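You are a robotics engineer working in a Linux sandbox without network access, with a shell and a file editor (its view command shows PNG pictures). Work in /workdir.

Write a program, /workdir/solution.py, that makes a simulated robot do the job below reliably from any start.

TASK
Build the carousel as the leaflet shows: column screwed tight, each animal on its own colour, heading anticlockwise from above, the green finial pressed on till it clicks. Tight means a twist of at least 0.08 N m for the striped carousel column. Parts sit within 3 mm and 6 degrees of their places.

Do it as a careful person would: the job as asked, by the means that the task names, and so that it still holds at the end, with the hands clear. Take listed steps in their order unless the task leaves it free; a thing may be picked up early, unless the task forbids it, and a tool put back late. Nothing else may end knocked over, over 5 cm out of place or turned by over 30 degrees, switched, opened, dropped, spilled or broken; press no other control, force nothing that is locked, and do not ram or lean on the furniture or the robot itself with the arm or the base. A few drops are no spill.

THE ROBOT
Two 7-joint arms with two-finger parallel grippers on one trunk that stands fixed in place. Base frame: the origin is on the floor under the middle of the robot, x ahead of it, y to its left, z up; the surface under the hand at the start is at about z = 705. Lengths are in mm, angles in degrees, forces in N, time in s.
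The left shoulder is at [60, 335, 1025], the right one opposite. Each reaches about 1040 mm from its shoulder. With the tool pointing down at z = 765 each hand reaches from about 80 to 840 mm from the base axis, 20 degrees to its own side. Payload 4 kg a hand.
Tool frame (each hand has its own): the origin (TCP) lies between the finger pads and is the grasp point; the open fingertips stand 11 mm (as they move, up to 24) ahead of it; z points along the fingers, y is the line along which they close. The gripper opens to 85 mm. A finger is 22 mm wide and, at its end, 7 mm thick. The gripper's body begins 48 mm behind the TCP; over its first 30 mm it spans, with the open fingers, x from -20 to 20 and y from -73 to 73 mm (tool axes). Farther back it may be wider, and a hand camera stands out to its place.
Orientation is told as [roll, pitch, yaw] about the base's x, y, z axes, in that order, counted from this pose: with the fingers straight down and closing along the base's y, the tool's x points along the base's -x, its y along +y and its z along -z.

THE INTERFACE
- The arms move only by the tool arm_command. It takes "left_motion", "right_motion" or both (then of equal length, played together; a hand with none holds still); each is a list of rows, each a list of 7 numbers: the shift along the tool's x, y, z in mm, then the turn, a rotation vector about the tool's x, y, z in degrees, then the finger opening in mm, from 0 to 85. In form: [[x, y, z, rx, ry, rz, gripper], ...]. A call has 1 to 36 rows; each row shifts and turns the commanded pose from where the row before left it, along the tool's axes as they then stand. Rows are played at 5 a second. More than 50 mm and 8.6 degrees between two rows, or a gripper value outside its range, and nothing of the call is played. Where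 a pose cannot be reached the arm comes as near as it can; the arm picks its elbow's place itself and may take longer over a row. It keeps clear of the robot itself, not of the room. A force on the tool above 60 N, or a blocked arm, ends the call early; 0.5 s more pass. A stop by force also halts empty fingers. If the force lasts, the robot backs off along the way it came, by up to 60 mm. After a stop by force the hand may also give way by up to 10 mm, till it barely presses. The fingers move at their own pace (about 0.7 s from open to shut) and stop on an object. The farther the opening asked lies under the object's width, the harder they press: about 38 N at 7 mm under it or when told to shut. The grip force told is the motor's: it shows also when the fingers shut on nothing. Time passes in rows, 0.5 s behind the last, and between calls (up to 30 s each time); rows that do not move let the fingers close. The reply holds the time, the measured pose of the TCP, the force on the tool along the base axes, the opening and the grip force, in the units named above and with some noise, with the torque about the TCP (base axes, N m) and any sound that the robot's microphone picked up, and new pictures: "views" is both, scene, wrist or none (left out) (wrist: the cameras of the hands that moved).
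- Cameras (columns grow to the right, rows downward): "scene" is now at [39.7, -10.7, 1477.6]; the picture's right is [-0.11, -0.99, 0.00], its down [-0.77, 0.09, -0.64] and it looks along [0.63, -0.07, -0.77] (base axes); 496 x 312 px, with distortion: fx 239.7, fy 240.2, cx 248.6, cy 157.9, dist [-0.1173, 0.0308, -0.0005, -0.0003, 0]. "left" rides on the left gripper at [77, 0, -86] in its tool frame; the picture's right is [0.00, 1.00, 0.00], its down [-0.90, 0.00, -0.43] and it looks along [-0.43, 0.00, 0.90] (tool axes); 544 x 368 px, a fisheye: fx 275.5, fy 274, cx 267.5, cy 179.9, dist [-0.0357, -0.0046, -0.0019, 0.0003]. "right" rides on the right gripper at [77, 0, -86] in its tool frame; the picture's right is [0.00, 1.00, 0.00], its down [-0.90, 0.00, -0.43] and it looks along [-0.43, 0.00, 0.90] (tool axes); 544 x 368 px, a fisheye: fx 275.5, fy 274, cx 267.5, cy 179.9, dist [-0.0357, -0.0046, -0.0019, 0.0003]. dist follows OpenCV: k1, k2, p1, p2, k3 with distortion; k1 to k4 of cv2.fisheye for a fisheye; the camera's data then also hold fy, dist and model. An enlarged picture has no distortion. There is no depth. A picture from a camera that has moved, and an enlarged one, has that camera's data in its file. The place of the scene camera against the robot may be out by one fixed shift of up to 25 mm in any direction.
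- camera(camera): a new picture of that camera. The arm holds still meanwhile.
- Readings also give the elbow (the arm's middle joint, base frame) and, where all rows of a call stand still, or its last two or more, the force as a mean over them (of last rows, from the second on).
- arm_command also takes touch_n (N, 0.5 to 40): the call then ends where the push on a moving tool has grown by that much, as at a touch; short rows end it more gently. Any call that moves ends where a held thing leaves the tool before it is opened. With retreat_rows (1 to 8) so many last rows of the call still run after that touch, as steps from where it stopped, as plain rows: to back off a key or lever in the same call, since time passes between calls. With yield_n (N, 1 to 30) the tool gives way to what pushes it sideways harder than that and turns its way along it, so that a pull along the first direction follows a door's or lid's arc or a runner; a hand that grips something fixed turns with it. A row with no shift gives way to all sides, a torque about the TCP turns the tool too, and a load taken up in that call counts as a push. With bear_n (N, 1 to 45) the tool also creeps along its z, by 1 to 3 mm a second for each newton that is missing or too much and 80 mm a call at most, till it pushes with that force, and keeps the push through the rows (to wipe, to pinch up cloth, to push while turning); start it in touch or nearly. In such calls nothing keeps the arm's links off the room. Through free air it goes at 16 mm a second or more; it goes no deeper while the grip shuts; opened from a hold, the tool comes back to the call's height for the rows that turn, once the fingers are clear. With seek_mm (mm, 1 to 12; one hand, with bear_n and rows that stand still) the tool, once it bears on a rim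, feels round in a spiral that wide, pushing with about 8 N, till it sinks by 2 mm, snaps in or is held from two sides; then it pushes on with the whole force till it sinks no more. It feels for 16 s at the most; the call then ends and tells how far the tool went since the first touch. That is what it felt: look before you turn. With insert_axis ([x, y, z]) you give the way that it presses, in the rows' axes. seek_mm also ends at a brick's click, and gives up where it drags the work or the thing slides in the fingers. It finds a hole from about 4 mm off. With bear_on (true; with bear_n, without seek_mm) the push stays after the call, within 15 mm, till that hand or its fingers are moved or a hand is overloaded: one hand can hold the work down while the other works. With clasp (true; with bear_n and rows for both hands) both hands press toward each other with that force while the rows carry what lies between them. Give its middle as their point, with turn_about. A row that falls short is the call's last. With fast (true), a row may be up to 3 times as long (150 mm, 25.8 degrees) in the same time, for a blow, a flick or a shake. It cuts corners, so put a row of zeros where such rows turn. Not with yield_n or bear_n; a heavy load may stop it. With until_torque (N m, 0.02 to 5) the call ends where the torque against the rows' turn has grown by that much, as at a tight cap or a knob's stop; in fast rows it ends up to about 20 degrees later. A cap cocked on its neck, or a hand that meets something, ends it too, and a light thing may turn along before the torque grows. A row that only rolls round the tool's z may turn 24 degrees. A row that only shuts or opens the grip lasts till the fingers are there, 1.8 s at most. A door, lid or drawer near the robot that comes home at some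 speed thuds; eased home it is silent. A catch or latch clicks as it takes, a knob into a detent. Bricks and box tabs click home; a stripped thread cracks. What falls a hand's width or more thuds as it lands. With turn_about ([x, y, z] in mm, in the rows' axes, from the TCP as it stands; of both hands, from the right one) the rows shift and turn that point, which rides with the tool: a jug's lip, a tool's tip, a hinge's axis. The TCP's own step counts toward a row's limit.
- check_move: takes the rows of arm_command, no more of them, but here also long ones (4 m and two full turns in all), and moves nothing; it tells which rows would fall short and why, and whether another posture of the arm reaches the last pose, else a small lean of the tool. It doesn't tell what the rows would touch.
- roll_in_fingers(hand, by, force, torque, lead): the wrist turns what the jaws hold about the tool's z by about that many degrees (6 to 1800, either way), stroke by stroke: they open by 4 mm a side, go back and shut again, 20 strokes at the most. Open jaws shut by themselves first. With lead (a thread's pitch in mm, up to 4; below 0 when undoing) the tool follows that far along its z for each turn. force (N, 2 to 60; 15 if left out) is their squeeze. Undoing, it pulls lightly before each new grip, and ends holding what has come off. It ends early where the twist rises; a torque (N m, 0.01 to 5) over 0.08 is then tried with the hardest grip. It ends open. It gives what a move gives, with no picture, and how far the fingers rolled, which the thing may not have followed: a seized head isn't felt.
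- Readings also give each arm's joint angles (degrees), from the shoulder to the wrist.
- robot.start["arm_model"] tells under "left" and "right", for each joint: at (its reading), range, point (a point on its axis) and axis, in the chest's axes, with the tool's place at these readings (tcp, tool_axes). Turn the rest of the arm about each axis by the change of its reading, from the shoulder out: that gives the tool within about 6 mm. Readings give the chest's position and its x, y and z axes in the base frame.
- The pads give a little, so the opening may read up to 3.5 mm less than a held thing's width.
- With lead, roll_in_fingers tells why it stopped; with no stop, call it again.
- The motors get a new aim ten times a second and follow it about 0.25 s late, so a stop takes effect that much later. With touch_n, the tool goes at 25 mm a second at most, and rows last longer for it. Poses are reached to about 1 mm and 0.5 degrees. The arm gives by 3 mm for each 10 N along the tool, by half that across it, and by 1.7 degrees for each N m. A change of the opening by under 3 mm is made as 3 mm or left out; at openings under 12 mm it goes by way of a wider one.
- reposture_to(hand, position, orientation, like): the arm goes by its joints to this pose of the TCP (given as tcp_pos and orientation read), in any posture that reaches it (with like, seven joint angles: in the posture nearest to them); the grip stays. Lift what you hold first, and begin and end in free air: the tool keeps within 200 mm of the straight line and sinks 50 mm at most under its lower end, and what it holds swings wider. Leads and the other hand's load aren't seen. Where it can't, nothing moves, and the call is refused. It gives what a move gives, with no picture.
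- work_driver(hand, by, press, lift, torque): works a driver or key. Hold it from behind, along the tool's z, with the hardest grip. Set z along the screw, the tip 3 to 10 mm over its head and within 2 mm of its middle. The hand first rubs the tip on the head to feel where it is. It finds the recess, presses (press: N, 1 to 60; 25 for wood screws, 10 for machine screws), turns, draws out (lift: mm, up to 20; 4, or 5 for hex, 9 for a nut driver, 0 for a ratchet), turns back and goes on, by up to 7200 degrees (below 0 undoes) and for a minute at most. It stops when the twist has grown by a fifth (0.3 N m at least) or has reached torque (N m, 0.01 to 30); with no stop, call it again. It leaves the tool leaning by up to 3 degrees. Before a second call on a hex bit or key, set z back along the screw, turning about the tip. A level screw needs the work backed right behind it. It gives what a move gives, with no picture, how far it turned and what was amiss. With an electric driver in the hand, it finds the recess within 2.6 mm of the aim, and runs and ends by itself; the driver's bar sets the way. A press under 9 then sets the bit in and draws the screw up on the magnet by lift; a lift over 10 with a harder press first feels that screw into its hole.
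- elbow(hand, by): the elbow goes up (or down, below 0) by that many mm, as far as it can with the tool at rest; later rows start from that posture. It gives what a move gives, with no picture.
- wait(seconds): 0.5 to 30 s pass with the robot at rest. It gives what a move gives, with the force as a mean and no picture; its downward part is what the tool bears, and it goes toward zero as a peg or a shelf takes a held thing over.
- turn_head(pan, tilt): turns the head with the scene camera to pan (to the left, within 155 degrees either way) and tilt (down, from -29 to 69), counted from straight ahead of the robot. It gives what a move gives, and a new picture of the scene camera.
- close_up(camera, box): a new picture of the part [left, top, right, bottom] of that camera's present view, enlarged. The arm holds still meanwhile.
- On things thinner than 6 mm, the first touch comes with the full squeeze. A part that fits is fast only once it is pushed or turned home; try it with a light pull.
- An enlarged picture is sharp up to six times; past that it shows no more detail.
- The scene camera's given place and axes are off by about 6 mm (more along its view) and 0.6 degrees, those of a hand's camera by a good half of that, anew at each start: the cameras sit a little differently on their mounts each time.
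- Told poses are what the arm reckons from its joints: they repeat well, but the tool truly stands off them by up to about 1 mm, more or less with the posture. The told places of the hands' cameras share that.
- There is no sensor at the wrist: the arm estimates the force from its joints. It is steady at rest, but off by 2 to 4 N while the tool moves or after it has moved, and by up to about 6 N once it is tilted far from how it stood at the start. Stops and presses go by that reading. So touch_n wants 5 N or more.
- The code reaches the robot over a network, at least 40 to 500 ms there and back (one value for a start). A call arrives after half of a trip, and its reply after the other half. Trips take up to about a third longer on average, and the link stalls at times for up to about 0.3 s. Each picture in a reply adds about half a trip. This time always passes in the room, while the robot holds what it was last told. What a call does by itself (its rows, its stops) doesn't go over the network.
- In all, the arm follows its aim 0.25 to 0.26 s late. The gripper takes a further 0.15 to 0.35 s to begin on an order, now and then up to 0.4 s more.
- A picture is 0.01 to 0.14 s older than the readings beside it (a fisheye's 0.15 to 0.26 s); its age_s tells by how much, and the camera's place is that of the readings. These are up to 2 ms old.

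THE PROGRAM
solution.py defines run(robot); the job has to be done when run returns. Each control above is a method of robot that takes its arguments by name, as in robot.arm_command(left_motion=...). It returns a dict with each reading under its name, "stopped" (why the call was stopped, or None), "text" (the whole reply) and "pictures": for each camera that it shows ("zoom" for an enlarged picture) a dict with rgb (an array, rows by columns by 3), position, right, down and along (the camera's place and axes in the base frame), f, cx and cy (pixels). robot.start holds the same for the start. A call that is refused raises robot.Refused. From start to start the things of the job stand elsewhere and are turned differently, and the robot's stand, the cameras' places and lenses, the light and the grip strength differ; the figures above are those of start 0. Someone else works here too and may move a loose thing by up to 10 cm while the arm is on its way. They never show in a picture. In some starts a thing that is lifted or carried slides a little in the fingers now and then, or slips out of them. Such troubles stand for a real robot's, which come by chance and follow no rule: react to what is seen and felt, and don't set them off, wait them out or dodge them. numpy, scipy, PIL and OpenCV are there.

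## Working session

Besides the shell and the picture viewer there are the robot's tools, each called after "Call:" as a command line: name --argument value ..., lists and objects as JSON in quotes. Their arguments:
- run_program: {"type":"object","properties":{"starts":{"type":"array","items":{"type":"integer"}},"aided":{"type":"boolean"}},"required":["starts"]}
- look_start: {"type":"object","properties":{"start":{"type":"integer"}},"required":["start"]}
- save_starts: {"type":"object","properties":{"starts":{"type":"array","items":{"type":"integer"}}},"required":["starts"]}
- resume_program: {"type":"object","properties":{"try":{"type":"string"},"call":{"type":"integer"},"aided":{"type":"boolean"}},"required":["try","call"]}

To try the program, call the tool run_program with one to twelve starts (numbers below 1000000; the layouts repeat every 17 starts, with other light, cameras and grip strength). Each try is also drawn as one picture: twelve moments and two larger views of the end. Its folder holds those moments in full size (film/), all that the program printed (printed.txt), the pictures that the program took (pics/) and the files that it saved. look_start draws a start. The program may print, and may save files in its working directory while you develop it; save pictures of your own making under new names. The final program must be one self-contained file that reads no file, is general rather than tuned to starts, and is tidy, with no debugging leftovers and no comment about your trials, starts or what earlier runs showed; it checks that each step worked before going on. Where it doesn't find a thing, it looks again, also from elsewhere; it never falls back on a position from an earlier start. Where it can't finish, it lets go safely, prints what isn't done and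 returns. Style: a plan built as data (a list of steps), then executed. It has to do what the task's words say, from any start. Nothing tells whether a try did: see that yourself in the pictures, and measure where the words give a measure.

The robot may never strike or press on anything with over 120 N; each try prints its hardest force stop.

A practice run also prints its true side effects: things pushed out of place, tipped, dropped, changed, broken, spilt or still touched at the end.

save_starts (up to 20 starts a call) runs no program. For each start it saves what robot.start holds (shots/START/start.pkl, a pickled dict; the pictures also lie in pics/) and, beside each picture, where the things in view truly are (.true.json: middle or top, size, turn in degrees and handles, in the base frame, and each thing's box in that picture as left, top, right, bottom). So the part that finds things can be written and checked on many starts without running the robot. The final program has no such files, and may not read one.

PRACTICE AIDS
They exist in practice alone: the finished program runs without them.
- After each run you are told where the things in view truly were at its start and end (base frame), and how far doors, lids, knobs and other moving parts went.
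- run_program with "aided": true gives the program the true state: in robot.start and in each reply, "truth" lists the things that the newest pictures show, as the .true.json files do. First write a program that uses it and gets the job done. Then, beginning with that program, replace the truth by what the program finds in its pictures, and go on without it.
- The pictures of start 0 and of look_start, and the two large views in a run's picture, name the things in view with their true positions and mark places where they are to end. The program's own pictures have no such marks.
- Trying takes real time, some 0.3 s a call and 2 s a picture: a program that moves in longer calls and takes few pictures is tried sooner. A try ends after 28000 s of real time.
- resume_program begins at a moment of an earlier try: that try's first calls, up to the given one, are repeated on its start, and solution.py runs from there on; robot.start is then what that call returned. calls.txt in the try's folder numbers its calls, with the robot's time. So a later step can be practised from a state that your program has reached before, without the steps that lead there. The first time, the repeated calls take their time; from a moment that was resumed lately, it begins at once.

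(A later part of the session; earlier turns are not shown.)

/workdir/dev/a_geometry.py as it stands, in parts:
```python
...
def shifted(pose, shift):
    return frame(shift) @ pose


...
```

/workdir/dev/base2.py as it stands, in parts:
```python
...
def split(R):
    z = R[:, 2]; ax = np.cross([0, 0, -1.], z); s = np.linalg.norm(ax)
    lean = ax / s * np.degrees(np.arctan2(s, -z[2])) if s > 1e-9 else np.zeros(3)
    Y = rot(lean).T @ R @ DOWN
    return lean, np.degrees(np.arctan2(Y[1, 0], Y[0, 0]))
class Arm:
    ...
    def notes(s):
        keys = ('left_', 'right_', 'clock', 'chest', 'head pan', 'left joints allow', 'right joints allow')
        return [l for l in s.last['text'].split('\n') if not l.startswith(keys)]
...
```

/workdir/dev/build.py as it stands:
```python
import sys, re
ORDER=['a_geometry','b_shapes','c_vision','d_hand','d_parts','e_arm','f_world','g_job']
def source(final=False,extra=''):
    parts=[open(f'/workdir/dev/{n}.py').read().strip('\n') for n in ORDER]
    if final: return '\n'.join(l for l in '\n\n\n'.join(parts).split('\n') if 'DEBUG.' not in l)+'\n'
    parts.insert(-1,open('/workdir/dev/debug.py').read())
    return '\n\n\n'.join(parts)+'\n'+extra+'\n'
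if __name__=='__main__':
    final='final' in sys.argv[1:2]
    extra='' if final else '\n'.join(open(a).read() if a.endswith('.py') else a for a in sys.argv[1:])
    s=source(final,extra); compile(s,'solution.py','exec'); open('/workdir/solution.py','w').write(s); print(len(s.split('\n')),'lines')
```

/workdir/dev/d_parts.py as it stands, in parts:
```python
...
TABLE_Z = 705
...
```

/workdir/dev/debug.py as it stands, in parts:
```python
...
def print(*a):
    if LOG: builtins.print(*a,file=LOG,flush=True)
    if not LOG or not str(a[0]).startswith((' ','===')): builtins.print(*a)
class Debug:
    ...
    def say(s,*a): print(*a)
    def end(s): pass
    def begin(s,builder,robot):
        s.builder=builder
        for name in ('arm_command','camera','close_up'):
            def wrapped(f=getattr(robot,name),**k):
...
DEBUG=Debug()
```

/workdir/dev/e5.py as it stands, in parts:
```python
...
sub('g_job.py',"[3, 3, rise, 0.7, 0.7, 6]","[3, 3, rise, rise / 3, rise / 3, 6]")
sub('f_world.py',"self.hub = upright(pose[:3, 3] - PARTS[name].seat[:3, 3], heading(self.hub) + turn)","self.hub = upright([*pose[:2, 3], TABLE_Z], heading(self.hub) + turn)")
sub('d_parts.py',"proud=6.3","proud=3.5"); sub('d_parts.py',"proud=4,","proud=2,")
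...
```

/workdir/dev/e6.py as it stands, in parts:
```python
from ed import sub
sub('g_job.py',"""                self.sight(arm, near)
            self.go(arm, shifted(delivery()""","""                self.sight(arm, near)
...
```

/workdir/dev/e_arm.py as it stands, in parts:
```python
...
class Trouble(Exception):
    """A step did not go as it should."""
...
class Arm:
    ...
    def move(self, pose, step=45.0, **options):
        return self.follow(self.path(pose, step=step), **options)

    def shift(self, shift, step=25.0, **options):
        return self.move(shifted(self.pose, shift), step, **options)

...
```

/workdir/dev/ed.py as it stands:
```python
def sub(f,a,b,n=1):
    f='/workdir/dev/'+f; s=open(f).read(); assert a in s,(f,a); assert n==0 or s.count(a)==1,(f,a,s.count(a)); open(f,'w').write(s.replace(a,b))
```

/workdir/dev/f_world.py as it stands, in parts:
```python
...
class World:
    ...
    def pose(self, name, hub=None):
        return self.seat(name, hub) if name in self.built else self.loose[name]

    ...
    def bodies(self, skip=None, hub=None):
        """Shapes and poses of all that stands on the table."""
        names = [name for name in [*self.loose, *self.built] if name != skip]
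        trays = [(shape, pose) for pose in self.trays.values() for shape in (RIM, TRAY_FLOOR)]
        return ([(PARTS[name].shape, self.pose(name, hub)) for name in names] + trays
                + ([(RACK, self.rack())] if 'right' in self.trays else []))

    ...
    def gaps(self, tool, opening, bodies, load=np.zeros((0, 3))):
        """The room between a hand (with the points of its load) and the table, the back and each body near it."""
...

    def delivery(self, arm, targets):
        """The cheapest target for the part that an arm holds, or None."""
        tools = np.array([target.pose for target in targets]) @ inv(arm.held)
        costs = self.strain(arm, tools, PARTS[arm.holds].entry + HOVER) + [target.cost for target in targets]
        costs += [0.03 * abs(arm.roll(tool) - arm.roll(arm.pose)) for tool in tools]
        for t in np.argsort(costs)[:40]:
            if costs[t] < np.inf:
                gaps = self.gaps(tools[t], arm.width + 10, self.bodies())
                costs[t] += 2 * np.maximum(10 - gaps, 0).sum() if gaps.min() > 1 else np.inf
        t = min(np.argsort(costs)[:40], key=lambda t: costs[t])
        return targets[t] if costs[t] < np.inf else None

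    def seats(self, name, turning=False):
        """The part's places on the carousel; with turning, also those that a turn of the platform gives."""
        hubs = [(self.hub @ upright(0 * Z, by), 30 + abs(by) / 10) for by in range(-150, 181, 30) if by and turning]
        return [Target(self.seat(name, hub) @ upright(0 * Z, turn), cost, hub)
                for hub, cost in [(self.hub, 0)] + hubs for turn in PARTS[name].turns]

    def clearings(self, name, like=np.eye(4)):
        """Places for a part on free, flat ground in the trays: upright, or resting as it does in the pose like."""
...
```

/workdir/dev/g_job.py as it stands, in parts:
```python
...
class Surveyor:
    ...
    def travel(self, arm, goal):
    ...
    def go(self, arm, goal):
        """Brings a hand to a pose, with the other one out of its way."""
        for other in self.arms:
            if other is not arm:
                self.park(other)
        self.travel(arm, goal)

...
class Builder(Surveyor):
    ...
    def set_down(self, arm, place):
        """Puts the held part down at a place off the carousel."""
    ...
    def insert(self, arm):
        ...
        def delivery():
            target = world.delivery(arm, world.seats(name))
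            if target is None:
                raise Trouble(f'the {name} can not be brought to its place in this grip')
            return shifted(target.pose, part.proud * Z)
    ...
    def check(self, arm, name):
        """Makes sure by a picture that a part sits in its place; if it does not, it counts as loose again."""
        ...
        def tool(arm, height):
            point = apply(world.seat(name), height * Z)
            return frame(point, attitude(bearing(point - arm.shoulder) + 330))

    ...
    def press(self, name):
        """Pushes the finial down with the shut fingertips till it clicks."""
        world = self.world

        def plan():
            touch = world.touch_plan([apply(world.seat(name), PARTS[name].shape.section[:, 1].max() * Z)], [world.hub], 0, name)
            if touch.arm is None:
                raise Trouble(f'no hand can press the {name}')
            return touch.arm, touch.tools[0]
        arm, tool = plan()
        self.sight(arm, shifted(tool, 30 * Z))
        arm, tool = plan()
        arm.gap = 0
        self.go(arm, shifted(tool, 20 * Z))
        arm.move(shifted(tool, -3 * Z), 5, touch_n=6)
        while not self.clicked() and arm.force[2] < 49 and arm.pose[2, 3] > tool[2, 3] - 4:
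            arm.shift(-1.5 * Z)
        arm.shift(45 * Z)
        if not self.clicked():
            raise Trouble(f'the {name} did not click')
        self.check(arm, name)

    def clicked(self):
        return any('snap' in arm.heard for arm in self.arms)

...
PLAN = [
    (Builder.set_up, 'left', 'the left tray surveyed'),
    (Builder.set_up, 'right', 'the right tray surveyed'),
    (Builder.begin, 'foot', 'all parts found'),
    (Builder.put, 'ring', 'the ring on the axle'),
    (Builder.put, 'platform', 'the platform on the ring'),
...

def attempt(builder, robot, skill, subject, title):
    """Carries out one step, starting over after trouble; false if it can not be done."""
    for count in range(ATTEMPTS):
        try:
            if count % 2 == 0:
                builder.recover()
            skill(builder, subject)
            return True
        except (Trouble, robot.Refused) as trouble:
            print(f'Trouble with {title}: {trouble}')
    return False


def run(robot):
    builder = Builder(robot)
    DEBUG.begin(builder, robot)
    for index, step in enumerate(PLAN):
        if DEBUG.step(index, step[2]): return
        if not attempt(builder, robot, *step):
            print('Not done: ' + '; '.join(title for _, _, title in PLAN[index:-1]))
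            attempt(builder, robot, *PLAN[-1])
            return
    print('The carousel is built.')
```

```bash
cd /workdir/dev; python3 - <<'E'
from ed import sub
sub('g_job.py',"""        self.go(arm, shifted(tool, 20 * Z))
        arm.move(shifted(tool, -3 * Z), 5, touch_n=6)
        while not self.clicked() and arm.force[2] < 49 and arm.pose[2, 3] > tool[2, 3] - 4:
            arm.shift(-1.5 * Z)
        arm.shift(45 * Z)
        if not self.clicked():
            raise Trouble(f'the {name} did not click')
        self.check(arm, name)
""","""        self.go(arm, shifted(tool, 25 * Z))
        for force in (24, 36, 48):
            arm.move(shifted(tool, -3 * Z), 5, touch_n=6)
            while not self.clicked() and arm.force[2] < force and arm.pose[2, 3] > tool[2, 3] - 4:
                arm.shift(-2 * Z)
            arm.shift((10 + max(arm.force[2], 0)) * Z)
            self.travel(arm, shifted(tool, 25 * Z))
            if self.clicked():
                return self.check(arm, name)
        raise Trouble(f'the {name} did not click')
""")
sub('g_job.py',"""        except (Trouble, robot.Refused) as trouble:
            print(f'Trouble with {title}: {trouble}')
""","""        except Exception as trouble:  # Trouble, or a call that the robot refused
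            DEBUG.trace(trouble)
            print(f'Trouble with {title}: {trouble}')
""")
sub('g_job.py',"def attempt(builder, robot, skill,","def attempt(builder, skill,")
sub('g_job.py',"attempt(builder, robot, *step)","attempt(builder, *step)")
sub('g_job.py',"attempt(builder, robot, *PLAN[-1])","attempt(builder, *PLAN[-1])")
sub('debug.py',"    def end(s): pass","""    def end(s): pass
    def trace(s,e):
        import traceback
        if not isinstance(e,Trouble): print('BUG',traceback.format_exc()[-900:])""")
E
python3 build.py; cat > ok.py <<'E'
"""python3 ok.py RUNPREFIX: troubles and retries per run"""
import sys,glob,re
for f in sorted(glob.glob(f'/workdir/runs/{sys.argv[1]}*/log.txt')):
    step='';notes=[];low={}
    for l in open(f):
        if l.startswith('=== STEP'): step=l.split()[2]
        elif l.startswith(('Trouble','Not done','BUG')): notes.append(f'[{step}] '+l.split(': ')[-1].strip()[:50])
        elif l.startswith(' LOWERED'): low[step]=low.get(step,0)+1
        elif l.startswith('  in hand change'):
            v=list(map(float,re.findall(r'-?\d+\.\d',l)))
            if sum(x*x for x in v[:3])>12 or sum(x*x for x in v[3:])>30: notes.append(f'[{step}] moved in hand {v}')
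        elif 'thud' in l or 'crack' in l or 'blocked' in l or 'fell short' in l: notes.append(f'[{step}] '+l.strip()[-70:])
    print(f.split('/')[3],'lowerings',{k:v for k,v in low.items() if v>1},*notes,sep=' | ')
E
python3 ok.py 023
```

```text
1712 lines
023_start10 | lowerings | {'24': 9}
023_start12 | lowerings | {'24': 3} | [3] the ring is not as it was
023_start13 | lowerings | {}
023_start7 | lowerings | {} | [13] the fish is not as it was | [13] the fish is not where it was
```

Call:
run_program --starts '[15,16,17,18,20,21]' --aided true

```text
start 15: the program ran to its end; ended at 833 s after 547 calls; force stops 0; side effects: none; picture: runs/025_start15/film.png
truly, at the start (base frame, mm): carousel foot middle [643.0, -58.0, 741.0], turned -19.0 degrees; wooden spacer ring middle [765.0, 169.0, 717.0], turned -87.0 degrees; carousel platform middle [708.0, 317.0, 725.0], turned -67.0 degrees; carousel pole middle [613.0, -208.0, 761.0], turned -94.0 degrees; carousel pole middle [663.0, -212.0, 761.0], turned -94.0 degrees; carousel pole middle [713.0, -216.0, 761.0], turned -94.0 degrees; carousel pole middle [762.0, -220.0, 761.0], turned -94.0 degrees; carousel dog middle [589.0, 345.0, 732.0], turned -79.0 degrees; carousel duck middle [593.0, -296.0, 731.0], turned 81.0 degrees; carousel fish middle [597.0, 231.0, 729.0], turned -99.0 degrees; carousel rabbit middle [618.0, -541.0, 727.0], turned -19.0 degrees; carousel canopy middle [706.0, -366.0, 730.0], turned -84.0 degrees; striped carousel column middle [685.0, 165.0, 765.0], turned -87.0 degrees; carousel finial middle [611.0, 154.0, 724.0], turned -87.0 degrees; wooden play tray middle [680.0, -319.0, 718.0], turned -94.0 degrees; wooden play tray middle [680.0, 265.0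, 712.0], turned -87.0 degrees
truly, at the end (base frame, mm): carousel foot middle [642.0, -57.0, 741.0], turned -19.0 degrees; wooden spacer ring middle [642.0, -57.0, 731.0], turned -115.0 degrees; carousel platform middle [642.0, -57.0, 751.0], turned -151.0 degrees; carousel pole middle [627.0, -108.0, 790.0], turned -161.0 degrees; carousel pole middle [693.0, -72.0, 790.0], turned -141.0 degrees; carousel pole middle [656.0, -6.0, 790.0], turned -166.0 degrees; carousel pole middle [591.0, -43.0, 790.0], turned -64.0 degrees; carousel dog middle [628.0, -108.0, 772.0], turned -15.0 degrees; carousel duck middle [693.0, -71.0, 771.0], turned 74.0 degrees; carousel fish middle [656.0, -6.0, 769.0], turned 165.0 degrees; carousel rabbit middle [591.0, -43.0, 773.0], turned -105.0 degrees; carousel canopy middle [642.0, -57.0, 847.0], turned -60.0 degrees; striped carousel column middle [642.0, -57.0, 820.0], turned -102.0 degrees; carousel finial middle [642.0, -57.0, 880.0], turned -60.0 degrees
truly, parts that move: top grey drawer slides from 0 (shut) to 296 (open) mm: 0 at the start, 0 to 0 on the way, 0 at the end; left birch drawer slides from 0 (shut) to 304 (open) mm: 0 at the start, 0 to 0 on the way, 0 at the end; middle birch drawer slides from 0 (shut) to 304 (open) mm: 0 at the start, 0 to 0 on the way, 0 at the end
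The carousel is built.

start 16: the program ran to its end; ended at 589 s after 385 calls; force stops 0; side effects: carousel fish is still touched; picture: runs/025_start16/film.png
truly, at the start (base frame, mm): carousel foot middle [521.0, 33.0, 741.0], turned 94.0 degrees; wooden spacer ring middle [655.0, 247.0, 717.0], turned -98.0 degrees; carousel platform middle [627.0, 402.0, 725.0], turned -78.0 degrees; carousel pole middle [497.0, -134.0, 761.0], turned -90.0 degrees; carousel pole middle [547.0, -134.0, 761.0], turned -90.0 degrees; carousel pole middle [597.0, -134.0, 761.0], turned -90.0 degrees; carousel pole middle [647.0, -134.0, 761.0], turned -90.0 degrees; carousel dog middle [515.0, 452.0, 732.0], turned -90.0 degrees; carousel duck middle [484.0, -223.0, 731.0], turned 85.0 degrees; carousel fish middle [502.0, 339.0, 729.0], turned -110.0 degrees; carousel rabbit middle [485.0, -324.0, 733.0], turned -80.0 degrees; carousel canopy middle [620.0, -246.0, 730.0], turned -104.0 degrees; striped carousel column middle [576.0, 258.0, 765.0], turned -98.0 degrees; carousel finial middle [501.0, 260.0, 724.0], turned -98.0 degrees; wooden play tray middle [590.0, 357.0, 712.0], turned -98.0 degrees; wooden play tray middle [572.0, -239.0, 718.0], turned -90.0 degrees
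truly, at the end (base frame, mm): carousel foot middle [523.0, 32.0, 741.0], turned 93.0 degrees; wooden spacer ring middle [523.0, 32.0, 731.0], turned -101.0 degrees; carousel platform middle [523.0, 32.0, 751.0], turned -172.0 degrees; carousel pole middle [491.0, -11.0, 790.0], turned -126.0 degrees; carousel pole middle [567.0, 1.0, 790.0], turned -93.0 degrees; carousel pole middle [554.0, 74.0, 790.0], turned -70.0 degrees; carousel pole middle [480.0, 64.0, 790.0], turned -112.0 degrees; carousel dog middle [493.0, -11.0, 772.0], turned -36.0 degrees; carousel duck middle [567.0, 1.0, 771.0], turned 52.0 degrees; carousel fish middle [371.0, 520.0, 982.0], turned -70.0 degrees; carousel rabbit middle [485.0, -324.0, 733.0], turned -80.0 degrees; carousel canopy middle [620.0, -246.0, 730.0], turned -104.0 degrees; striped carousel column middle [523.0, 32.0, 820.0], turned -110.0 degrees; carousel finial middle [501.0, 260.0, 724.0], turned -98.0 degrees; wooden play tray middle [590.0, 357.0, 712.0], turned -98.0 degrees; glockenspiel mallet middle [712.0, -570.0, 713.0], turned -90.0 degrees
truly, parts that move: top grey drawer slides from 0 (shut) to 296 (open) mm: 0 at the start, 0 to 0 on the way, 0 at the end; left birch drawer slides from 0 (shut) to 304 (open) mm: 0 at the start, 0 to 0 on the way, 0 at the end; middle birch drawer slides from 0 (shut) to 304 (open) mm: 0 at the start, 0 to 0 on the way, 0 at the end
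nt call last):
  File "solution.py", line 1692, in attempt
    builder.recover()
    ~~~~~~~~~~~~~~~^^
  File "solution.py", line 1661, in recover
    places = [back] * (arm.source[2, 3] < TABLE_Z + 20) + world.clearings(arm.holds)
             ~~~~~~~^~~~~~~~~~~~~~~~~~~~~~~~~~~~~~~~~~~
TypeError: can't multiply sequence by non-int of type 'numpy.bool'

Trouble with the fish on its colour: can't multiply sequence by non-int of type 'numpy.bool'
Trouble with the fish on its colour: the fish can not be brought to its place in this grip
BUG Traceback (most recent call last):
  File "solution.py", line 1692, in attempt
    builder.recover()
    ~~~~~~~~~~~~~~~^^
  File "solution.py", line 1661, in recover
    places = [back] * (arm.source[2, 3] < TABLE_Z + 20) + world.clearings(arm.holds)
             ~~~~~~~^~~~~~~~~~~~~~~~~~~~~~~~~~~~~~~~~~~
TypeError: can't multiply sequence by non-int of type 'numpy.bool'

Trouble with the fish on its colour: can't multiply sequence by non-int of type 'numpy.bool'
Trouble with the fish on its colour: the fish can not be brought to its place in this grip
BUG Traceback (most recent call last):
  File "solution.py", line 1692, in attempt
    builder.recover()
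    ~~~~~~~~~~~~~~~^^
  File "solution.py", line 1661, in recover
    places = [back] * (arm.source[2, 3] < TABLE_Z + 20) + world.clearings(arm.holds)
             ~~~~~~~^~~~~~~~~~~~~~~~~~~~~~~~~~~~~~~~~~~
TypeError: can't multiply sequence by non-int of type 'numpy.bool'

Trouble with the fish on its colour: can't multiply sequence by non-int of type 'numpy.bool'
Trouble with the fish on its colour: the fish can not be brought to its place in this grip
Not done: the fish on its colour; the rabbit on its colour; the dog still heading right; the duck still heading right; the fish still heading right; the rabbit still heading right; the red pole set upright; the yellow pole set upright; the blue pole set upright; the pink pole set upright; the canopy on the poles; the finial on the spindle; the finial pressed home
BUG Traceback (most recent call last):
  File "solution.py", line 1692, in attempt
    builder.recover()
    ~~~~~~~~~~~~~~~^^
  File "solution.py", line 1661, in recover
    places = [back] * (arm.source[2, 3] < TABLE_Z + 20) + world.clearings(arm.holds)
             ~~~~~~~^~~~~~~~~~~~~~~~~~~~~~~~~~~~~~~~~~~
TypeError: can't multiply sequence by non-int of type 'numpy.bool'

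Trouble with the hands clear: can't multiply sequence by non-int of type 'numpy.bool'

start 17: the program ran to its end; ended at 875 s after 532 calls; force stops 0; side effects: none; picture: runs/025_start17/film.png
truly, at the start (base frame, mm): carousel foot middle [647.0, -20.0, 741.0], turned 43.0 degrees; wooden spacer ring middle [711.0, 147.0, 717.0], turned -89.0 degrees; carousel platform middle [659.0, 296.0, 725.0], turned -69.0 degrees; carousel pole middle [563.0, -233.0, 761.0], turned -90.0 degrees; carousel pole middle [613.0, -233.0, 761.0], turned -90.0 degrees; carousel pole middle [663.0, -233.0, 761.0], turned -90.0 degrees; carousel pole middle [713.0, -233.0, 761.0], turned -90.0 degrees; carousel dog middle [541.0, 329.0, 732.0], turned -81.0 degrees; carousel duck middle [633.0, -539.0, 725.0], turned 119.0 degrees; carousel fish middle [545.0, 215.0, 729.0], turned -101.0 degrees; carousel rabbit middle [552.0, -424.0, 733.0], turned -80.0 degrees; carousel canopy middle [668.0, -383.0, 730.0], turned -80.0 degrees; striped carousel column middle [631.0, 146.0, 765.0], turned -89.0 degrees; carousel finial middle [556.0, 137.0, 724.0], turned -89.0 degrees; wooden play tray middle [638.0, -338.0, 718.0], turned -90.0 degrees; blue stacking ring middle [835.0, -270.0, 714.0], turned -90.0 degrees
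truly, at the end (base frame, mm): carousel foot middle [648.0, -20.0, 741.0], turned 42.0 degrees; wooden spacer ring middle [648.0, -20.0, 731.0], turned -80.0 degrees; carousel platform middle [648.0, -20.0, 751.0], turned -154.0 degrees; carousel pole middle [631.0, -71.0, 790.0], turned -166.0 degrees; carousel pole middle [698.0, -37.0, 790.0], turned -138.0 degrees; carousel pole middle [665.0, 30.0, 790.0], turned -171.0 degrees; carousel pole middle [598.0, -3.0, 790.0], turned -74.0 degrees; carousel dog middle [632.0, -70.0, 772.0], turned -19.0 degrees; carousel duck middle [698.0, -36.0, 771.0], turned 70.0 degrees; carousel fish middle [665.0, 30.0, 769.0], turned 161.0 degrees; carousel rabbit middle [598.0, -4.0, 773.0], turned -108.0 degrees; carousel canopy middle [648.0, -20.0, 847.0], turned -63.0 degrees; striped carousel column middle [648.0, -20.0, 820.0], turned -106.0 degrees; carousel finial middle [648.0, -20.0, 880.0], turned -104.0 degrees; wooden play tray middle [638.0, -338.0, 718.0], turned -90.0 degrees
truly, parts that move: top grey drawer slides from 0 (shut) to 296 (open) mm: 0 at the start, 0 to 0 on the way, 0 at the end; left birch drawer slides from 0 (shut) to 304 (open) mm: 0 at the start, 0 to 0 on the way, 0 at the end; middle birch drawer slides from 0 (shut) to 304 (open) mm: 0 at the start, 0 to 0 on the way, 0 at the end
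Trouble with the finial on the spindle: the finial is not as it was
Trouble with the finial on the spindle: the finial is not where it was
The carousel is built.

start 18: the program ran to its end; ended at 806 s after 514 calls; force stops 0; side effects: none; picture: runs/025_start18/film.png
truly, at the start (base frame, mm): carousel foot middle [659.0, -63.0, 741.0], turned -78.0 degrees; wooden spacer ring middle [724.0, 111.0, 717.0], turned -93.0 degrees; carousel platform middle [683.0, 263.0, 725.0], turned -73.0 degrees; carousel pole middle [560.0, -245.0, 761.0], turned -90.0 degrees; carousel pole middle [610.0, -245.0, 761.0], turned -90.0 degrees; carousel pole middle [660.0, -245.0, 761.0], turned -90.0 degrees; carousel pole middle [710.0, -245.0, 761.0], turned -90.0 degrees; carousel dog middle [567.0, 304.0, 732.0], turned -85.0 degrees; carousel duck middle [530.0, -306.0, 731.0], turned -149.0 degrees; carousel fish middle [564.0, 190.0, 729.0], turned -105.0 degrees; carousel rabbit middle [533.0, -393.0, 734.0], turned -14.0 degrees; carousel canopy middle [665.0, -395.0, 730.0], turned -80.0 degrees; striped carousel column middle [644.0, 115.0, 765.0], turned -93.0 degrees; carousel finial middle [569.0, 112.0, 724.0], turned -93.0 degrees; wooden play tray middle [650.0, 215.0, 712.0], turned -93.0 degrees; wooden play tray middle [635.0, -350.0, 718.0], turned -90.0 degrees
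truly, at the end (base frame, mm): carousel foot middle [660.0, -61.0, 741.0], turned -79.0 degrees; wooden spacer ring middle [660.0, -61.0, 731.0], turned -99.0 degrees; carousel platform middle [660.0, -61.0, 751.0], turned -153.0 degrees; carousel pole middle [644.0, -111.0, 790.0], turned -167.0 degrees; carousel pole middle [710.0, -77.0, 790.0], turned -136.0 degrees; carousel pole middle [676.0, -11.0, 790.0], turned -166.0 degrees; carousel pole middle [610.0, -45.0, 790.0], turned -73.0 degrees; carousel dog middle [644.0, -111.0, 772.0], turned -18.0 degrees; carousel duck middle [710.0, -76.0, 771.0], turned 71.0 degrees; carousel fish middle [676.0, -10.0, 769.0], turned 163.0 degrees; carousel rabbit middle [610.0, -44.0, 773.0], turned -107.0 degrees; carousel canopy middle [660.0, -61.0, 847.0], turned -63.0 degrees; striped carousel column middle [660.0, -61.0, 820.0], turned -109.0 degrees; carousel finial middle [660.0, -61.0, 880.0], turned -122.0 degrees; wooden play tray middle [634.0, -349.0, 718.0], turned -90.0 degrees
truly, parts that move: top grey drawer slides from 0 (shut) to 296 (open) mm: 0 at the start, 0 to 0 on the way, 0 at the end; left birch drawer slides from 0 (shut) to 304 (open) mm: 0 at the start, 0 to 0 on the way, 0 at the end; middle birch drawer slides from 0 (shut) to 304 (open) mm: 0 at the start, 0 to 0 on the way, 0 at the end
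The carousel is built.

start 20: the program ran to its end; ended at 833 s after 510 calls; force stops 0; side effects: none; picture: runs/025_start20/film.png
truly, at the start (base frame, mm): carousel foot middle [671.0, 55.0, 741.0], turned 112.0 degrees; wooden spacer ring middle [718.0, 281.0, 717.0], turned -85.0 degrees; carousel platform middle [654.0, 426.0, 725.0], turned -65.0 degrees; carousel pole middle [560.0, -145.0, 761.0], turned -90.0 degrees; carousel pole middle [610.0, -145.0, 761.0], turned -90.0 degrees; carousel pole middle [660.0, -145.0, 761.0], turned -90.0 degrees; carousel pole middle [710.0, -145.0, 761.0], turned -90.0 degrees; carousel dog middle [533.0, 449.0, 732.0], turned -77.0 degrees; carousel duck middle [547.0, -234.0, 731.0], turned 85.0 degrees; carousel fish middle [547.0, 336.0, 729.0], turned -97.0 degrees; carousel rabbit middle [536.0, -321.0, 733.0], turned 154.0 degrees; carousel canopy middle [661.0, -284.0, 730.0], turned 175.0 degrees; striped carousel column middle [638.0, 274.0, 765.0], turned -85.0 degrees; carousel finial middle [564.0, 259.0, 724.0], turned -85.0 degrees; wooden play tray middle [635.0, -250.0, 718.0], turned -90.0 degrees; wooden play tray middle [629.0, 373.0, 712.0], turned -85.0 degrees
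truly, at the end (base frame, mm): carousel foot middle [672.0, 54.0, 741.0], turned 111.0 degrees; wooden spacer ring middle [672.0, 54.0, 731.0], turned -103.0 degrees; carousel platform middle [672.0, 54.0, 751.0], turned -132.0 degrees; carousel pole middle [675.0, 1.0, 790.0], turned -99.0 degrees; carousel pole middle [725.0, 57.0, 790.0], turned -84.0 degrees; carousel pole middle [669.0, 107.0, 790.0], turned -53.0 degrees; carousel pole middle [619.0, 51.0, 790.0], turned -76.0 degrees; carousel dog middle [676.0, 1.0, 772.0], turned 4.0 degrees; carousel duck middle [725.0, 58.0, 771.0], turned 92.0 degrees; carousel fish middle [669.0, 106.0, 769.0], turned -176.0 degrees; carousel rabbit middle [620.0, 51.0, 773.0], turned -86.0 degrees; carousel canopy middle [672.0, 54.0, 847.0], turned -132.0 degrees; striped carousel column middle [672.0, 54.0, 820.0], turned -115.0 degrees; carousel finial middle [672.0, 54.0, 880.0], turned -52.0 degrees; wooden play tray middle [629.0, 373.0, 712.0], turned -85.0 degrees
truly, parts that move: top grey drawer slides from 0 (shut) to 296 (open) mm: 0 at the start, 0 to 0 on the way, 0 at the end; left birch drawer slides from 0 (shut) to 304 (open) mm: 0 at the start, 0 to 0 on the way, 0 at the end; middle birch drawer slides from 0 (shut) to 304 (open) mm: 0 at the start, 0 to 0 on the way, 0 at the end
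The carousel is built.

start 21: the program ran to its end; ended at 863 s after 545 calls; force stops 0; side effects: none; picture: runs/025_start21/film.png
truly, at the start (base frame, mm): carousel foot middle [731.0, -154.0, 741.0], turned -91.0 degrees; wooden spacer ring middle [806.0, 37.0, 717.0], turned -95.0 degrees; carousel platform middle [770.0, 191.0, 725.0], turned -75.0 degrees; carousel pole middle [662.0, -337.0, 761.0], turned -88.0 degrees; carousel pole middle [712.0, -336.0, 761.0], turned -88.0 degrees; carousel pole middle [762.0, -334.0, 761.0], turned -88.0 degrees; carousel pole middle [812.0, -333.0, 761.0], turned -88.0 degrees; carousel dog middle [656.0, 236.0, 732.0], turned -87.0 degrees; carousel duck middle [651.0, -426.0, 731.0], turned 87.0 degrees; carousel fish middle [648.0, 123.0, 729.0], turned -107.0 degrees; carousel rabbit middle [656.0, -528.0, 733.0], turned -78.0 degrees; carousel canopy middle [771.0, -484.0, 730.0], turned -78.0 degrees; striped carousel column middle [726.0, 45.0, 765.0], turned -95.0 degrees; carousel finial middle [651.0, 44.0, 724.0], turned -95.0 degrees; wooden play tray middle [740.0, -440.0, 718.0], turned -88.0 degrees; wooden play tray middle [736.0, 144.0, 712.0], turned -95.0 degrees
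truly, at the end (base frame, mm): carousel foot middle [735.0, -156.0, 741.0], turned -95.0 degrees; wooden spacer ring middle [734.0, -156.0, 731.0], turned 173.0 degrees; carousel platform middle [735.0, -156.0, 751.0], turned -43.0 degrees; carousel pole middle [787.0, -154.0, 790.0], turned 80.0 degrees; carousel pole middle [733.0, -103.0, 790.0], turned -43.0 degrees; carousel pole middle [682.0, -158.0, 790.0], turned -28.0 degrees; carousel pole middle [737.0, -208.0, 790.0], turned 180.0 degrees; carousel dog middle [787.0, -152.0, 772.0], turned 93.0 degrees; carousel duck middle [731.0, -103.0, 771.0], turned -179.0 degrees; carousel fish middle [681.0, -158.0, 769.0], turned -89.0 degrees; carousel rabbit middle [737.0, -209.0, 773.0], turned 2.0 degrees; carousel canopy middle [735.0, -156.0, 847.0], turned -43.0 degrees; striped carousel column middle [735.0, -156.0, 820.0], turned -113.0 degrees; carousel finial middle [735.0, -156.0, 880.0], turned -138.0 degrees
truly, parts that move: top grey drawer slides from 0 (shut) to 296 (open) mm: 0 at the start, 0 to 0 on the way, 0 at the end; left birch drawer slides from 0 (shut) to 304 (open) mm: 0 at the start, 0 to 0 on the way, 0 at the end; middle birch drawer slides from 0 (shut) to 304 (open) mm: 0 at the start, 0 to 0 on the way, 0 at the end
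The carousel is built.
```

```bash
cd /workdir/dev; python3 ok.py 025 | cut -c1-330; grep -A40 "STEP 13" ../runs/025_start16/log.txt | cut -c1-170 | head -32
```

```text
025_start15 | lowerings | {'14': 2}
025_start16 | lowerings | {} | [5] moved in hand [-0.5, 0.9, -19.2, 0.2, 0.1, -0.0] | [13] moved in hand [0.8, 0.7, 9.9, -5.1, 3.9, 0.4] | [13] the fish can not be brought to its place in this g | [13] the fish can not be brought to its place in this g | [13] BUG Traceback (most recent call last): | [13] can't multiply sequence 
025_start17 | lowerings | {'24': 2} | [24] the finial is not as it was | [24] the finial is not where it was
025_start18 | lowerings | {}
025_start20 | lowerings | {}
025_start21 | lowerings | {'4': 2}
=== STEP 13 the fish on its colour call 372 t 555 cpu 72
 MOVE fish left cost 105 width 56+13 y160 l25 y54 l25 turn 0 cpu 73
   #373 t562 r 22 (371.9,-520.2,981.6) y160 l0 F(1,2,1) M0.13 o67.2 q62,12
   #374 t565 l 13 (519.1,323.3,840.2) y150 l0 F(-0,-2,-0) M-0.01 o20.5 q51,58
 FIT fish measured [128] (502.3,339.0,711.4) y-109.8 t(0.0,0.0) 0.97 174  T d(0.3,0.0,0.3) y-110 t0
 MOVE fish left cost 105 width 56+13 y160 l25 y54 l25 turn 0 cpu 74
   #376 t571 l 11 (499.2,339.6,775.3) y160 l25 F(-1,-1,-1) M0.08 o68.3 q25,139
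 FIT fish hover [129] (502.0,338.9,711.5) y-109.9 t(0.0,0.0) 0.69 120  T d(0.0,-0.0,0.4) y-110 t0
   #378 t574 l 6 (499.5,340.7,736.5) y160 l25 F(-1,-1,-1) M0.17 o68.3 q32,147 touch_n=9
   #379 t576 l 1 (499.5,340.8,736.8) y160 l25 F(-1,-1,-0) M0.16 o55.9 q32,147
   #380 t577 l 3 (499.3,340.8,771.8) y160 l25 F(-2,-1,-1) M0.15 o55.9 q25,141
   #381 t582 l 21 (646.7,41.1,901.2) y54 l25 F(-0,-1,-0) M0.03 o55.6 q94,114
 FIT platform seated [130] (523.3,31.6,737.1) y-126.4 t(-0.0,-0.0) 0.96 346  T d(0.3,-0.4,0.1) y-172 t0
 FIT blue pole seated [131] (554.7,74.2,740.0) y-126.4 t(0.1,0.1) 0.94 229  T d(0.8,0.1,0.0) y-70 t0
 FIT fish held [132] (645.8,39.2,885.8) y144.1 t(-5.5,3.9) 0.91 149  T d(1.0,-0.1,0.6) y144 t7
  in hand change (0.8,0.7,9.9) (-5.1,3.9,0.4)
Trouble with the fish on its colour: the fish can not be brought to its place in this grip
Trouble with the fish on its colour: the fish can not be brought to its place in this grip
BUG Traceback (most recent call last):
  File "solution.py", line 1692, in attempt
    builder.recover()
    ~~~~~~~~~~~~~~~^^
  File "solution.py", line 1661, in recover
    places = [back] * (arm.source[2, 3] < TABLE_Z + 20) + world.clearings(arm.holds)
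             ~~~~~~~^~~~~~~~~~~~~~~~~~~~~~~~~~~~~~~~~~~
TypeError: can't multiply sequence by non-int of type 'numpy.bool'

Trouble with the fish on its colour: can't multiply sequence by non-int of type 'numpy.bool'
Trouble with the fish on its colour: the fish can not be brought to its place in this grip
BUG Traceback (most recent call last):
  File "solution.py", line 1692, in attempt
    builder.recover()
```

```bash
cd /workdir/dev; python3 - <<'E'
from ed import sub
sub('f_world.py','''    def delivery(self, arm, targets):
        """The cheapest target for the part that an arm holds, or None."""''','''    def delivery(self, arm, targets, drop):
        """The cheapest target for the part that an arm holds, or None; if need be it is let go by drop too high."""''')
sub('f_world.py','''                gaps = self.gaps(tools[t], arm.width + 10, self.bodies())
                costs[t] += 2 * np.maximum(10 - gaps, 0).sum() if gaps.min() > 1 else np.inf
''','''                gaps, above = (self.gaps(shifted(tools[t], z * Z), arm.width + 10, self.bodies()) for z in (0, drop))
                costs[t] += 2 * np.maximum(10 - gaps, 0).sum() if above.min() > 1 else np.inf
''')
sub('g_job.py',"target = world.delivery(arm, world.seats(name))","target = world.delivery(arm, world.seats(name), 0.85 * part.home)")
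sub('g_job.py','''                places = [back] * (arm.source[2, 3] < TABLE_Z + 20) + world.clearings(arm.holds)
                self.set_down(arm, (places and world.delivery(arm, places) or back).pose)
''','''                places = world.clearings(arm.holds) + ([back] if arm.source[2, 3] < TABLE_Z + 20 else [])
                self.set_down(arm, (world.delivery(arm, places or [back], 20) or back).pose)
''')
E
python3 resume.py 025_start16 13; grep -A12 "STEP 5" ../runs/025_start16/log.txt | cut -c1-150; grep -B3 -A6 "in hand change (-0.5,0.9,-19.2" ../runs/025_start16/log.txt | cut -c1-150
```

```text
/workdir/runs/025_start16 call 372
=== STEP 5 the column on the stud call 103 t 169 cpu 29
 MOVE column left cost 1 width 26+13 y165 l0 y150 l0 turn 0 cpu 29
   #104 t173 l 14 (607.6,244.4,903.1) y165 l0 F(-0,-0,1) M0.03 o42.1 q66,-5
 FIT column measured [60] (576.8,257.4,710.8) y0.6 t(0.0,0.0) 0.85 225  T d(0.8,-0.7,0.3) y-98 t0
 MOVE column left cost 0 width 26+13 y166 l0 y150 l0 turn 0 cpu 30
   #106 t176 l 8 (577.2,256.7,850.8) y166 l0 F(0,-1,0) M-0.03 o39.2 q55,-6
 FIT column hover [61] (576.5,257.6,710.8) y0.6 t(0.0,0.0) 0.84 210  T d(0.6,-0.5,0.3) y-98 t0
   #108 t180 l 10 (575.7,257.4,775.5) y166 l0 F(0,-0,1) M0.17 o39.2 q45,-8 touch_n=9
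   #109 t182 l 1 (575.6,257.3,775.6) y166 l0 F(0,-0,1) M0.17 o25.9 q45,-8
   #110 t183 l 3 (575.9,257.9,810.8) y166 l0 F(-0,-1,-0) M0.06 o25.1 q50,-8
   #111 t186 l 12 (514.0,33.8,927.7) y150 l0 F(-1,0,0) M0.01 o25.1 q69,-15
 FIT platform seated [62] (522.4,32.4,737.2) y-75.1 t(-0.0,0.0) 0.93 532  T d(0.4,-0.6,0.2) y-120 t0
 FIT column held [63] (514.1,34.2,843.7) y-15.0 t(0.5,0.1) 0.72 162  T d(0.2,-0.3,-0.8) y-109 t1
   #111 t186 l 12 (514.0,33.8,927.7) y150 l0 F(-1,0,0) M0.01 o25.1 q69,-15
 FIT platform seated [62] (522.4,32.4,737.2) y-75.1 t(-0.0,0.0) 0.93 532  T d(0.4,-0.6,0.2) y-120 t0
 FIT column held [63] (514.1,34.2,843.7) y-15.0 t(0.5,0.1) 0.72 162  T d(0.2,-0.3,-0.8) y-109 t1
  in hand change (-0.5,0.9,-19.2) (0.2,0.1,-0.0)
   #114 t190 l 8 (522.5,33.3,883.4) y150 l1 F(-1,-1,0) M0.09 o25.1 q62,-16
 FIT column held [64] (523.1,32.6,798.5) y-15.0 t(-0.3,-0.2) 0.74 167  T d(-0.0,-0.1,-1.0) y-109 t0
  in hand change (0.3,-0.0,-0.8) (-0.1,-0.1,0.0)
   #116 t192 l 5 (521.8,32.3,853.3) y149 l0 F(-2,0,0) M0.13 o25.1 q59,-16 touch_n=7 stopped in row 5 (left hand): the force on the tool changed by as 
 LOWERED column height -1.1 [-0.01 -0.13]
   #117 t194 l 1 (522.1,32.0,853.7) y149 l0 F(-0,-0,0) M0.08 o35.6 q59,-16
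```

Call:
resume_program --try "025_start16" --call 381 --aided true

```text
start 16: the program ran to its end; ended at 836 s after 179 calls; force stops 0; side effects: carousel fish on the floor; picture: runs/026_start16/film.png
truly, at the start (base frame, mm): carousel foot middle [521.0, 33.0, 741.0], turned 94.0 degrees; wooden spacer ring middle [655.0, 247.0, 717.0], turned -98.0 degrees; carousel platform middle [627.0, 402.0, 725.0], turned -78.0 degrees; carousel pole middle [497.0, -134.0, 761.0], turned -90.0 degrees; carousel pole middle [547.0, -134.0, 761.0], turned -90.0 degrees; carousel pole middle [597.0, -134.0, 761.0], turned -90.0 degrees; carousel pole middle [647.0, -134.0, 761.0], turned -90.0 degrees; carousel dog middle [515.0, 452.0, 732.0], turned -90.0 degrees; carousel duck middle [484.0, -223.0, 731.0], turned 85.0 degrees; carousel fish middle [502.0, 339.0, 729.0], turned -110.0 degrees; carousel rabbit middle [485.0, -324.0, 733.0], turned -80.0 degrees; carousel canopy middle [620.0, -246.0, 730.0], turned -104.0 degrees; striped carousel column middle [576.0, 258.0, 765.0], turned -98.0 degrees; carousel finial middle [501.0, 260.0, 724.0], turned -98.0 degrees; wooden play tray middle [590.0, 357.0, 712.0], turned -98.0 degrees; wooden play tray middle [572.0, -239.0, 718.0], turned -90.0 degrees
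truly, at the end (base frame, mm): carousel foot middle [523.0, 32.0, 741.0], turned 93.0 degrees; carousel platform middle [523.0, 32.0, 751.0], turned -172.0 degrees; carousel pole middle [491.0, -11.0, 790.0], turned -126.0 degrees; carousel pole middle [567.0, 1.0, 790.0], turned -93.0 degrees; carousel pole middle [554.0, 74.0, 790.0], turned -70.0 degrees; carousel pole middle [480.0, 64.0, 790.0], turned -112.0 degrees; carousel dog middle [493.0, -11.0, 772.0], turned -36.0 degrees; carousel duck middle [567.0, 1.0, 771.0], turned 52.0 degrees; carousel rabbit middle [485.0, -324.0, 733.0], turned -80.0 degrees; carousel canopy middle [620.0, -246.0, 730.0], turned -104.0 degrees; striped carousel column middle [523.0, 32.0, 820.0], turned -110.0 degrees; carousel finial middle [501.0, 260.0, 724.0], turned -98.0 degrees; wooden play tray middle [590.0, 357.0, 712.0], turned -98.0 degrees; glockenspiel mallet middle [712.0, -570.0, 713.0], turned -90.0 degrees
truly, parts that move: top grey drawer slides from 0 (shut) to 296 (open) mm: 0 at the start, 0 to 0 on the way, 0 at the end; left birch drawer slides from 0 (shut) to 304 (open) mm: 0 at the start, 0 to 0 on the way, 0 at the end; middle birch drawer slides from 0 (shut) to 304 (open) mm: 0 at the start, 0 to 0 on the way, 0 at the end
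Trouble with the fish on its colour: the fish is not where it was
Trouble with the fish on its colour: no grasp takes the fish to its place
Trouble with the fish on its colour: no grasp takes the fish to its place
Trouble with the fish on its colour: no grasp takes the fish to its place
Trouble with the fish on its colour: the right hand did not get there
Trouble with the fish on its colour: the right hand did not get there
Trouble with the fish on its colour: the right hand did not get there
Trouble with the fish on its colour: the right hand did not get there
Not done: the fish on its colour; the rabbit on its colour; the dog still heading right; the duck still heading right; the fish still heading right; the rabbit still heading right; the red pole set upright; the yellow pole set upright; the blue pole set upright; the pink pole set upright; the canopy on the poles; the finial on the spindle; the finial pressed home
```

```bash
cd /workdir/dev; grep -v "^ SPOTS" ../runs/026_start16/log.txt | cut -c1-185 | head -42; grep -B6 -m1 "did not get there" ../runs/026_start16/log.txt | cut -c1-260
```

```text
=== STEP 13 the fish on its colour call 373 t 0 cpu 2
 MOVE fish left cost 105 width 56+13 y160 l25 y54 l25 turn 0 cpu 3
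   #374 t588 l 19 (518.9,323.1,840.6) y150 l0 F(-1,-1,-1) M0.03 o55.6 q52,60
 FIT fish measured [1] (474.7,342.8,728.1) y-35.2 t(-81.6,54.8) 0.13 20  T d(-34.4,34.6,-117.5) y-120 t19
Trouble with the fish on its colour: the fish is not where it was
   #376 t593 l 15 (510.2,318.6,1031.9) y180 l22 F(-0,-0,-0) M-0.01 o85.3 q47,15 heard: thud, thud
   #379 t595 l 8 (570.5,285.9,1031.6) y-180 l22 F(0,-1,-1) M-0.02 o85.3 q50,17
   #382 t599 l 13 (370.3,519.6,980.5) y-160 l0 F(-1,-2,-0) M0.08 o85.3 q66,35
   #383 t602 r 13 (563.8,-287.8,1029.4) y180 l22 F(0,-2,-1) M0.1 o85.3 q46,-13
 FIT fish spotted [8] (766.4,-187.6,715.2) y-45.3 t(-63.4,64.0) 0.32 68  T d(1119.1,-721.9,705.2) y73 t90
   #387 t607 r 13 (371.0,-521.5,980.8) y160 l0 F(2,1,-1) M0.17 o85.3 q62,12
   #388 t610 l 13 (608.7,419.8,1032.0) y150 l22 F(-1,-2,-1) M0.14 o85.3 q68,73
   #391 t614 l 13 (370.1,520.9,981.2) y-160 l0 F(-1,-0,-0) M0.07 o85.3 q66,35
   #392 t617 r 13 (604.9,-425.7,1029.2) y-150 l22 F(-2,-2,-0) M0.04 o85.3 q58,50
 FIT fish spotted [12] (765.1,-184.7,715.1) y127.0 t(-54.0,72.0) 0.34 71  T d(1119.4,-721.0,705.1) y73 t90
 FIT fish spotted [14] (765.4,-185.9,715.1) y128.9 t(-56.3,70.1) 0.33 69  T d(1119.4,-721.7,705.1) y73 t90
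 FIT fish spotted [15] (769.9,-635.3,709.0) y91.6 t(6.2,-3.1) 0.39 60  T d(1108.9,-1184.3,716.8) y73 t90
   #398 t623 r 13 (370.5,-520.1,979.2) y160 l0 F(2,0,1) M0.14 o85.3 q62,13
   #399 t627 l 17 (615.3,141.6,1030.5) y-150 l22 F(-1,-0,-1) M0.04 o85.3 q69,-30
 FIT fish spotted [20] (772.2,-150.2,715.0) y-147.0 t(75.4,49.1) 0.28 56  T d(1122.0,-712.2,705.0) y73 t90
   #407 t633 l 17 (369.6,520.5,980.7) y-160 l0 F(0,-0,0) M0.14 o85.3 q66,35
   #408 t637 r 17 (609.1,-141.1,1027.9) y150 l22 F(1,0,0) M-0.16 o85.3 q67,-69
 FIT fish spotted [25] (766.9,-176.1,715.1) y113.2 t(-35.6,82.7) 0.27 59  T d(1123.4,-716.1,705.1) y73 t90
   #416 t642 r 17 (371.3,-521.1,979.3) y160 l0 F(1,1,0) M-0.03 o85.3 q62,12
   #417 t646 l 15 (679.7,279.4,1032.9) y-120 l22 F(-0,0,0) M0.09 o85.3 q84,-46
   #424 t650 l 15 (368.7,518.8,979.8) y-160 l0 F(-1,-1,0) M-0.21 o85.3 q66,35
   #425 t654 r 15 (673.9,-275.2,1029.0) y120 l22 F(-2,2,-1) M0.09 o85.3 q77,-70
 FIT fish spotted [38] (777.8,-194.3,715.1) y-16.2 t(-86.5,25.1) 0.33 73  T d(1122.7,-724.1,705.0) y73 t90
 FIT fish spotted [41] (767.6,-643.0,705.0) y89.5 t(-1.7,0.1) 0.84 43  T d(1107.6,-1189.5,712.9) y73 t90
 MOVE fish right cost 198 width 56+13 y-179 l60 y150 l60 STAGE cpu 17
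   #432 t665 r 16 (676.7,-638.1,790.6) y-180 l60 F(1,-3,0) M0.15 o85.3 q-43,-9
 FIT fish measured [42] (785.7,-626.0,705.0) y179.9 t(0.1,0.2) 0.53 103  T d(1125.8,-1173.0,712.9) y73 t90
Trouble with the fish on its colour: no grasp takes the fish to its place
   #434 t670 r 16 (660.9,-636.2,1029.8) y180 l22 F(0,1,-1) M-0.08 o85.3 q-69,-134
 FIT fish spotted [44] (782.3,-625.7,705.0) y180.0 t(0.2,-0.0) 0.5 94  T d(1122.3,-1172.8,712.9) y73 t90
 FIT fish spotted [45] (782.2,-625.7,705.0) y180.0 t(0.1,-0.0) 0.5 94  T d(1122.3,-1172.7,712.9) y73 t90
 FIT fish spotted [47] (782.3,-625.7,705.0) y180.0 t(0.1,-0.0) 0.5 95  T d(1122.3,-1172.8,712.9) y73 t90
Trouble with the fish on its colour: no grasp takes the fish to its place
   #440 t675 r 7 (645.6,-634.0,1029.7) y180 l22 F(-1,-0,-1) M0.04 o85.3 q-68,-132
 FIT fish spotted [49] (782.5,-626.2,705.0) y-180.0 t(0.0,0.0) 0.51 96  T d(1122.6,-1173.2,712.9) y73 t90
Trouble with the fish on its colour: no grasp takes the fish to its place
   #443 t679 r 7 (629.0,-632.4,1029.1) y180 l22 F(1,-1,-0) M0.08 o85.3 q-66,-130
   #464 t708 l 13 (609.4,421.2,1032.3) y150 l22 F(-1,-1,-0) M0.17 o85.3 q69,73
 SPOTS fish 64
 SPOTS fish 65
   #467 t711 l 13 (370.0,519.6,979.4) y-160 l0 F(-1,0,1) M0.08 o85.3 q66,35
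   #468 t715 r 17 (583.3,-174.2,1025.2) y151 l20 F(0,-0,0) M0.09 o85.3 q-117,-176 right hand out of reach, approached as far as the arm can: row 13 (row 13: joint 6, 7 at its end (1 is at the shoulder); short by 
   #469 t716 r 7 (583.0,-172.0,1025.4) y152 l20 F(-0,0,-1) M-0.08 o85.3 q-117,-175 right hand out of reach, approached as far as the arm can: row 3 (row 3: joint 6, 7 at its end (1 is at the shoulder); short by 41
Trouble with the fish on its colour: the right hand did not get there
```

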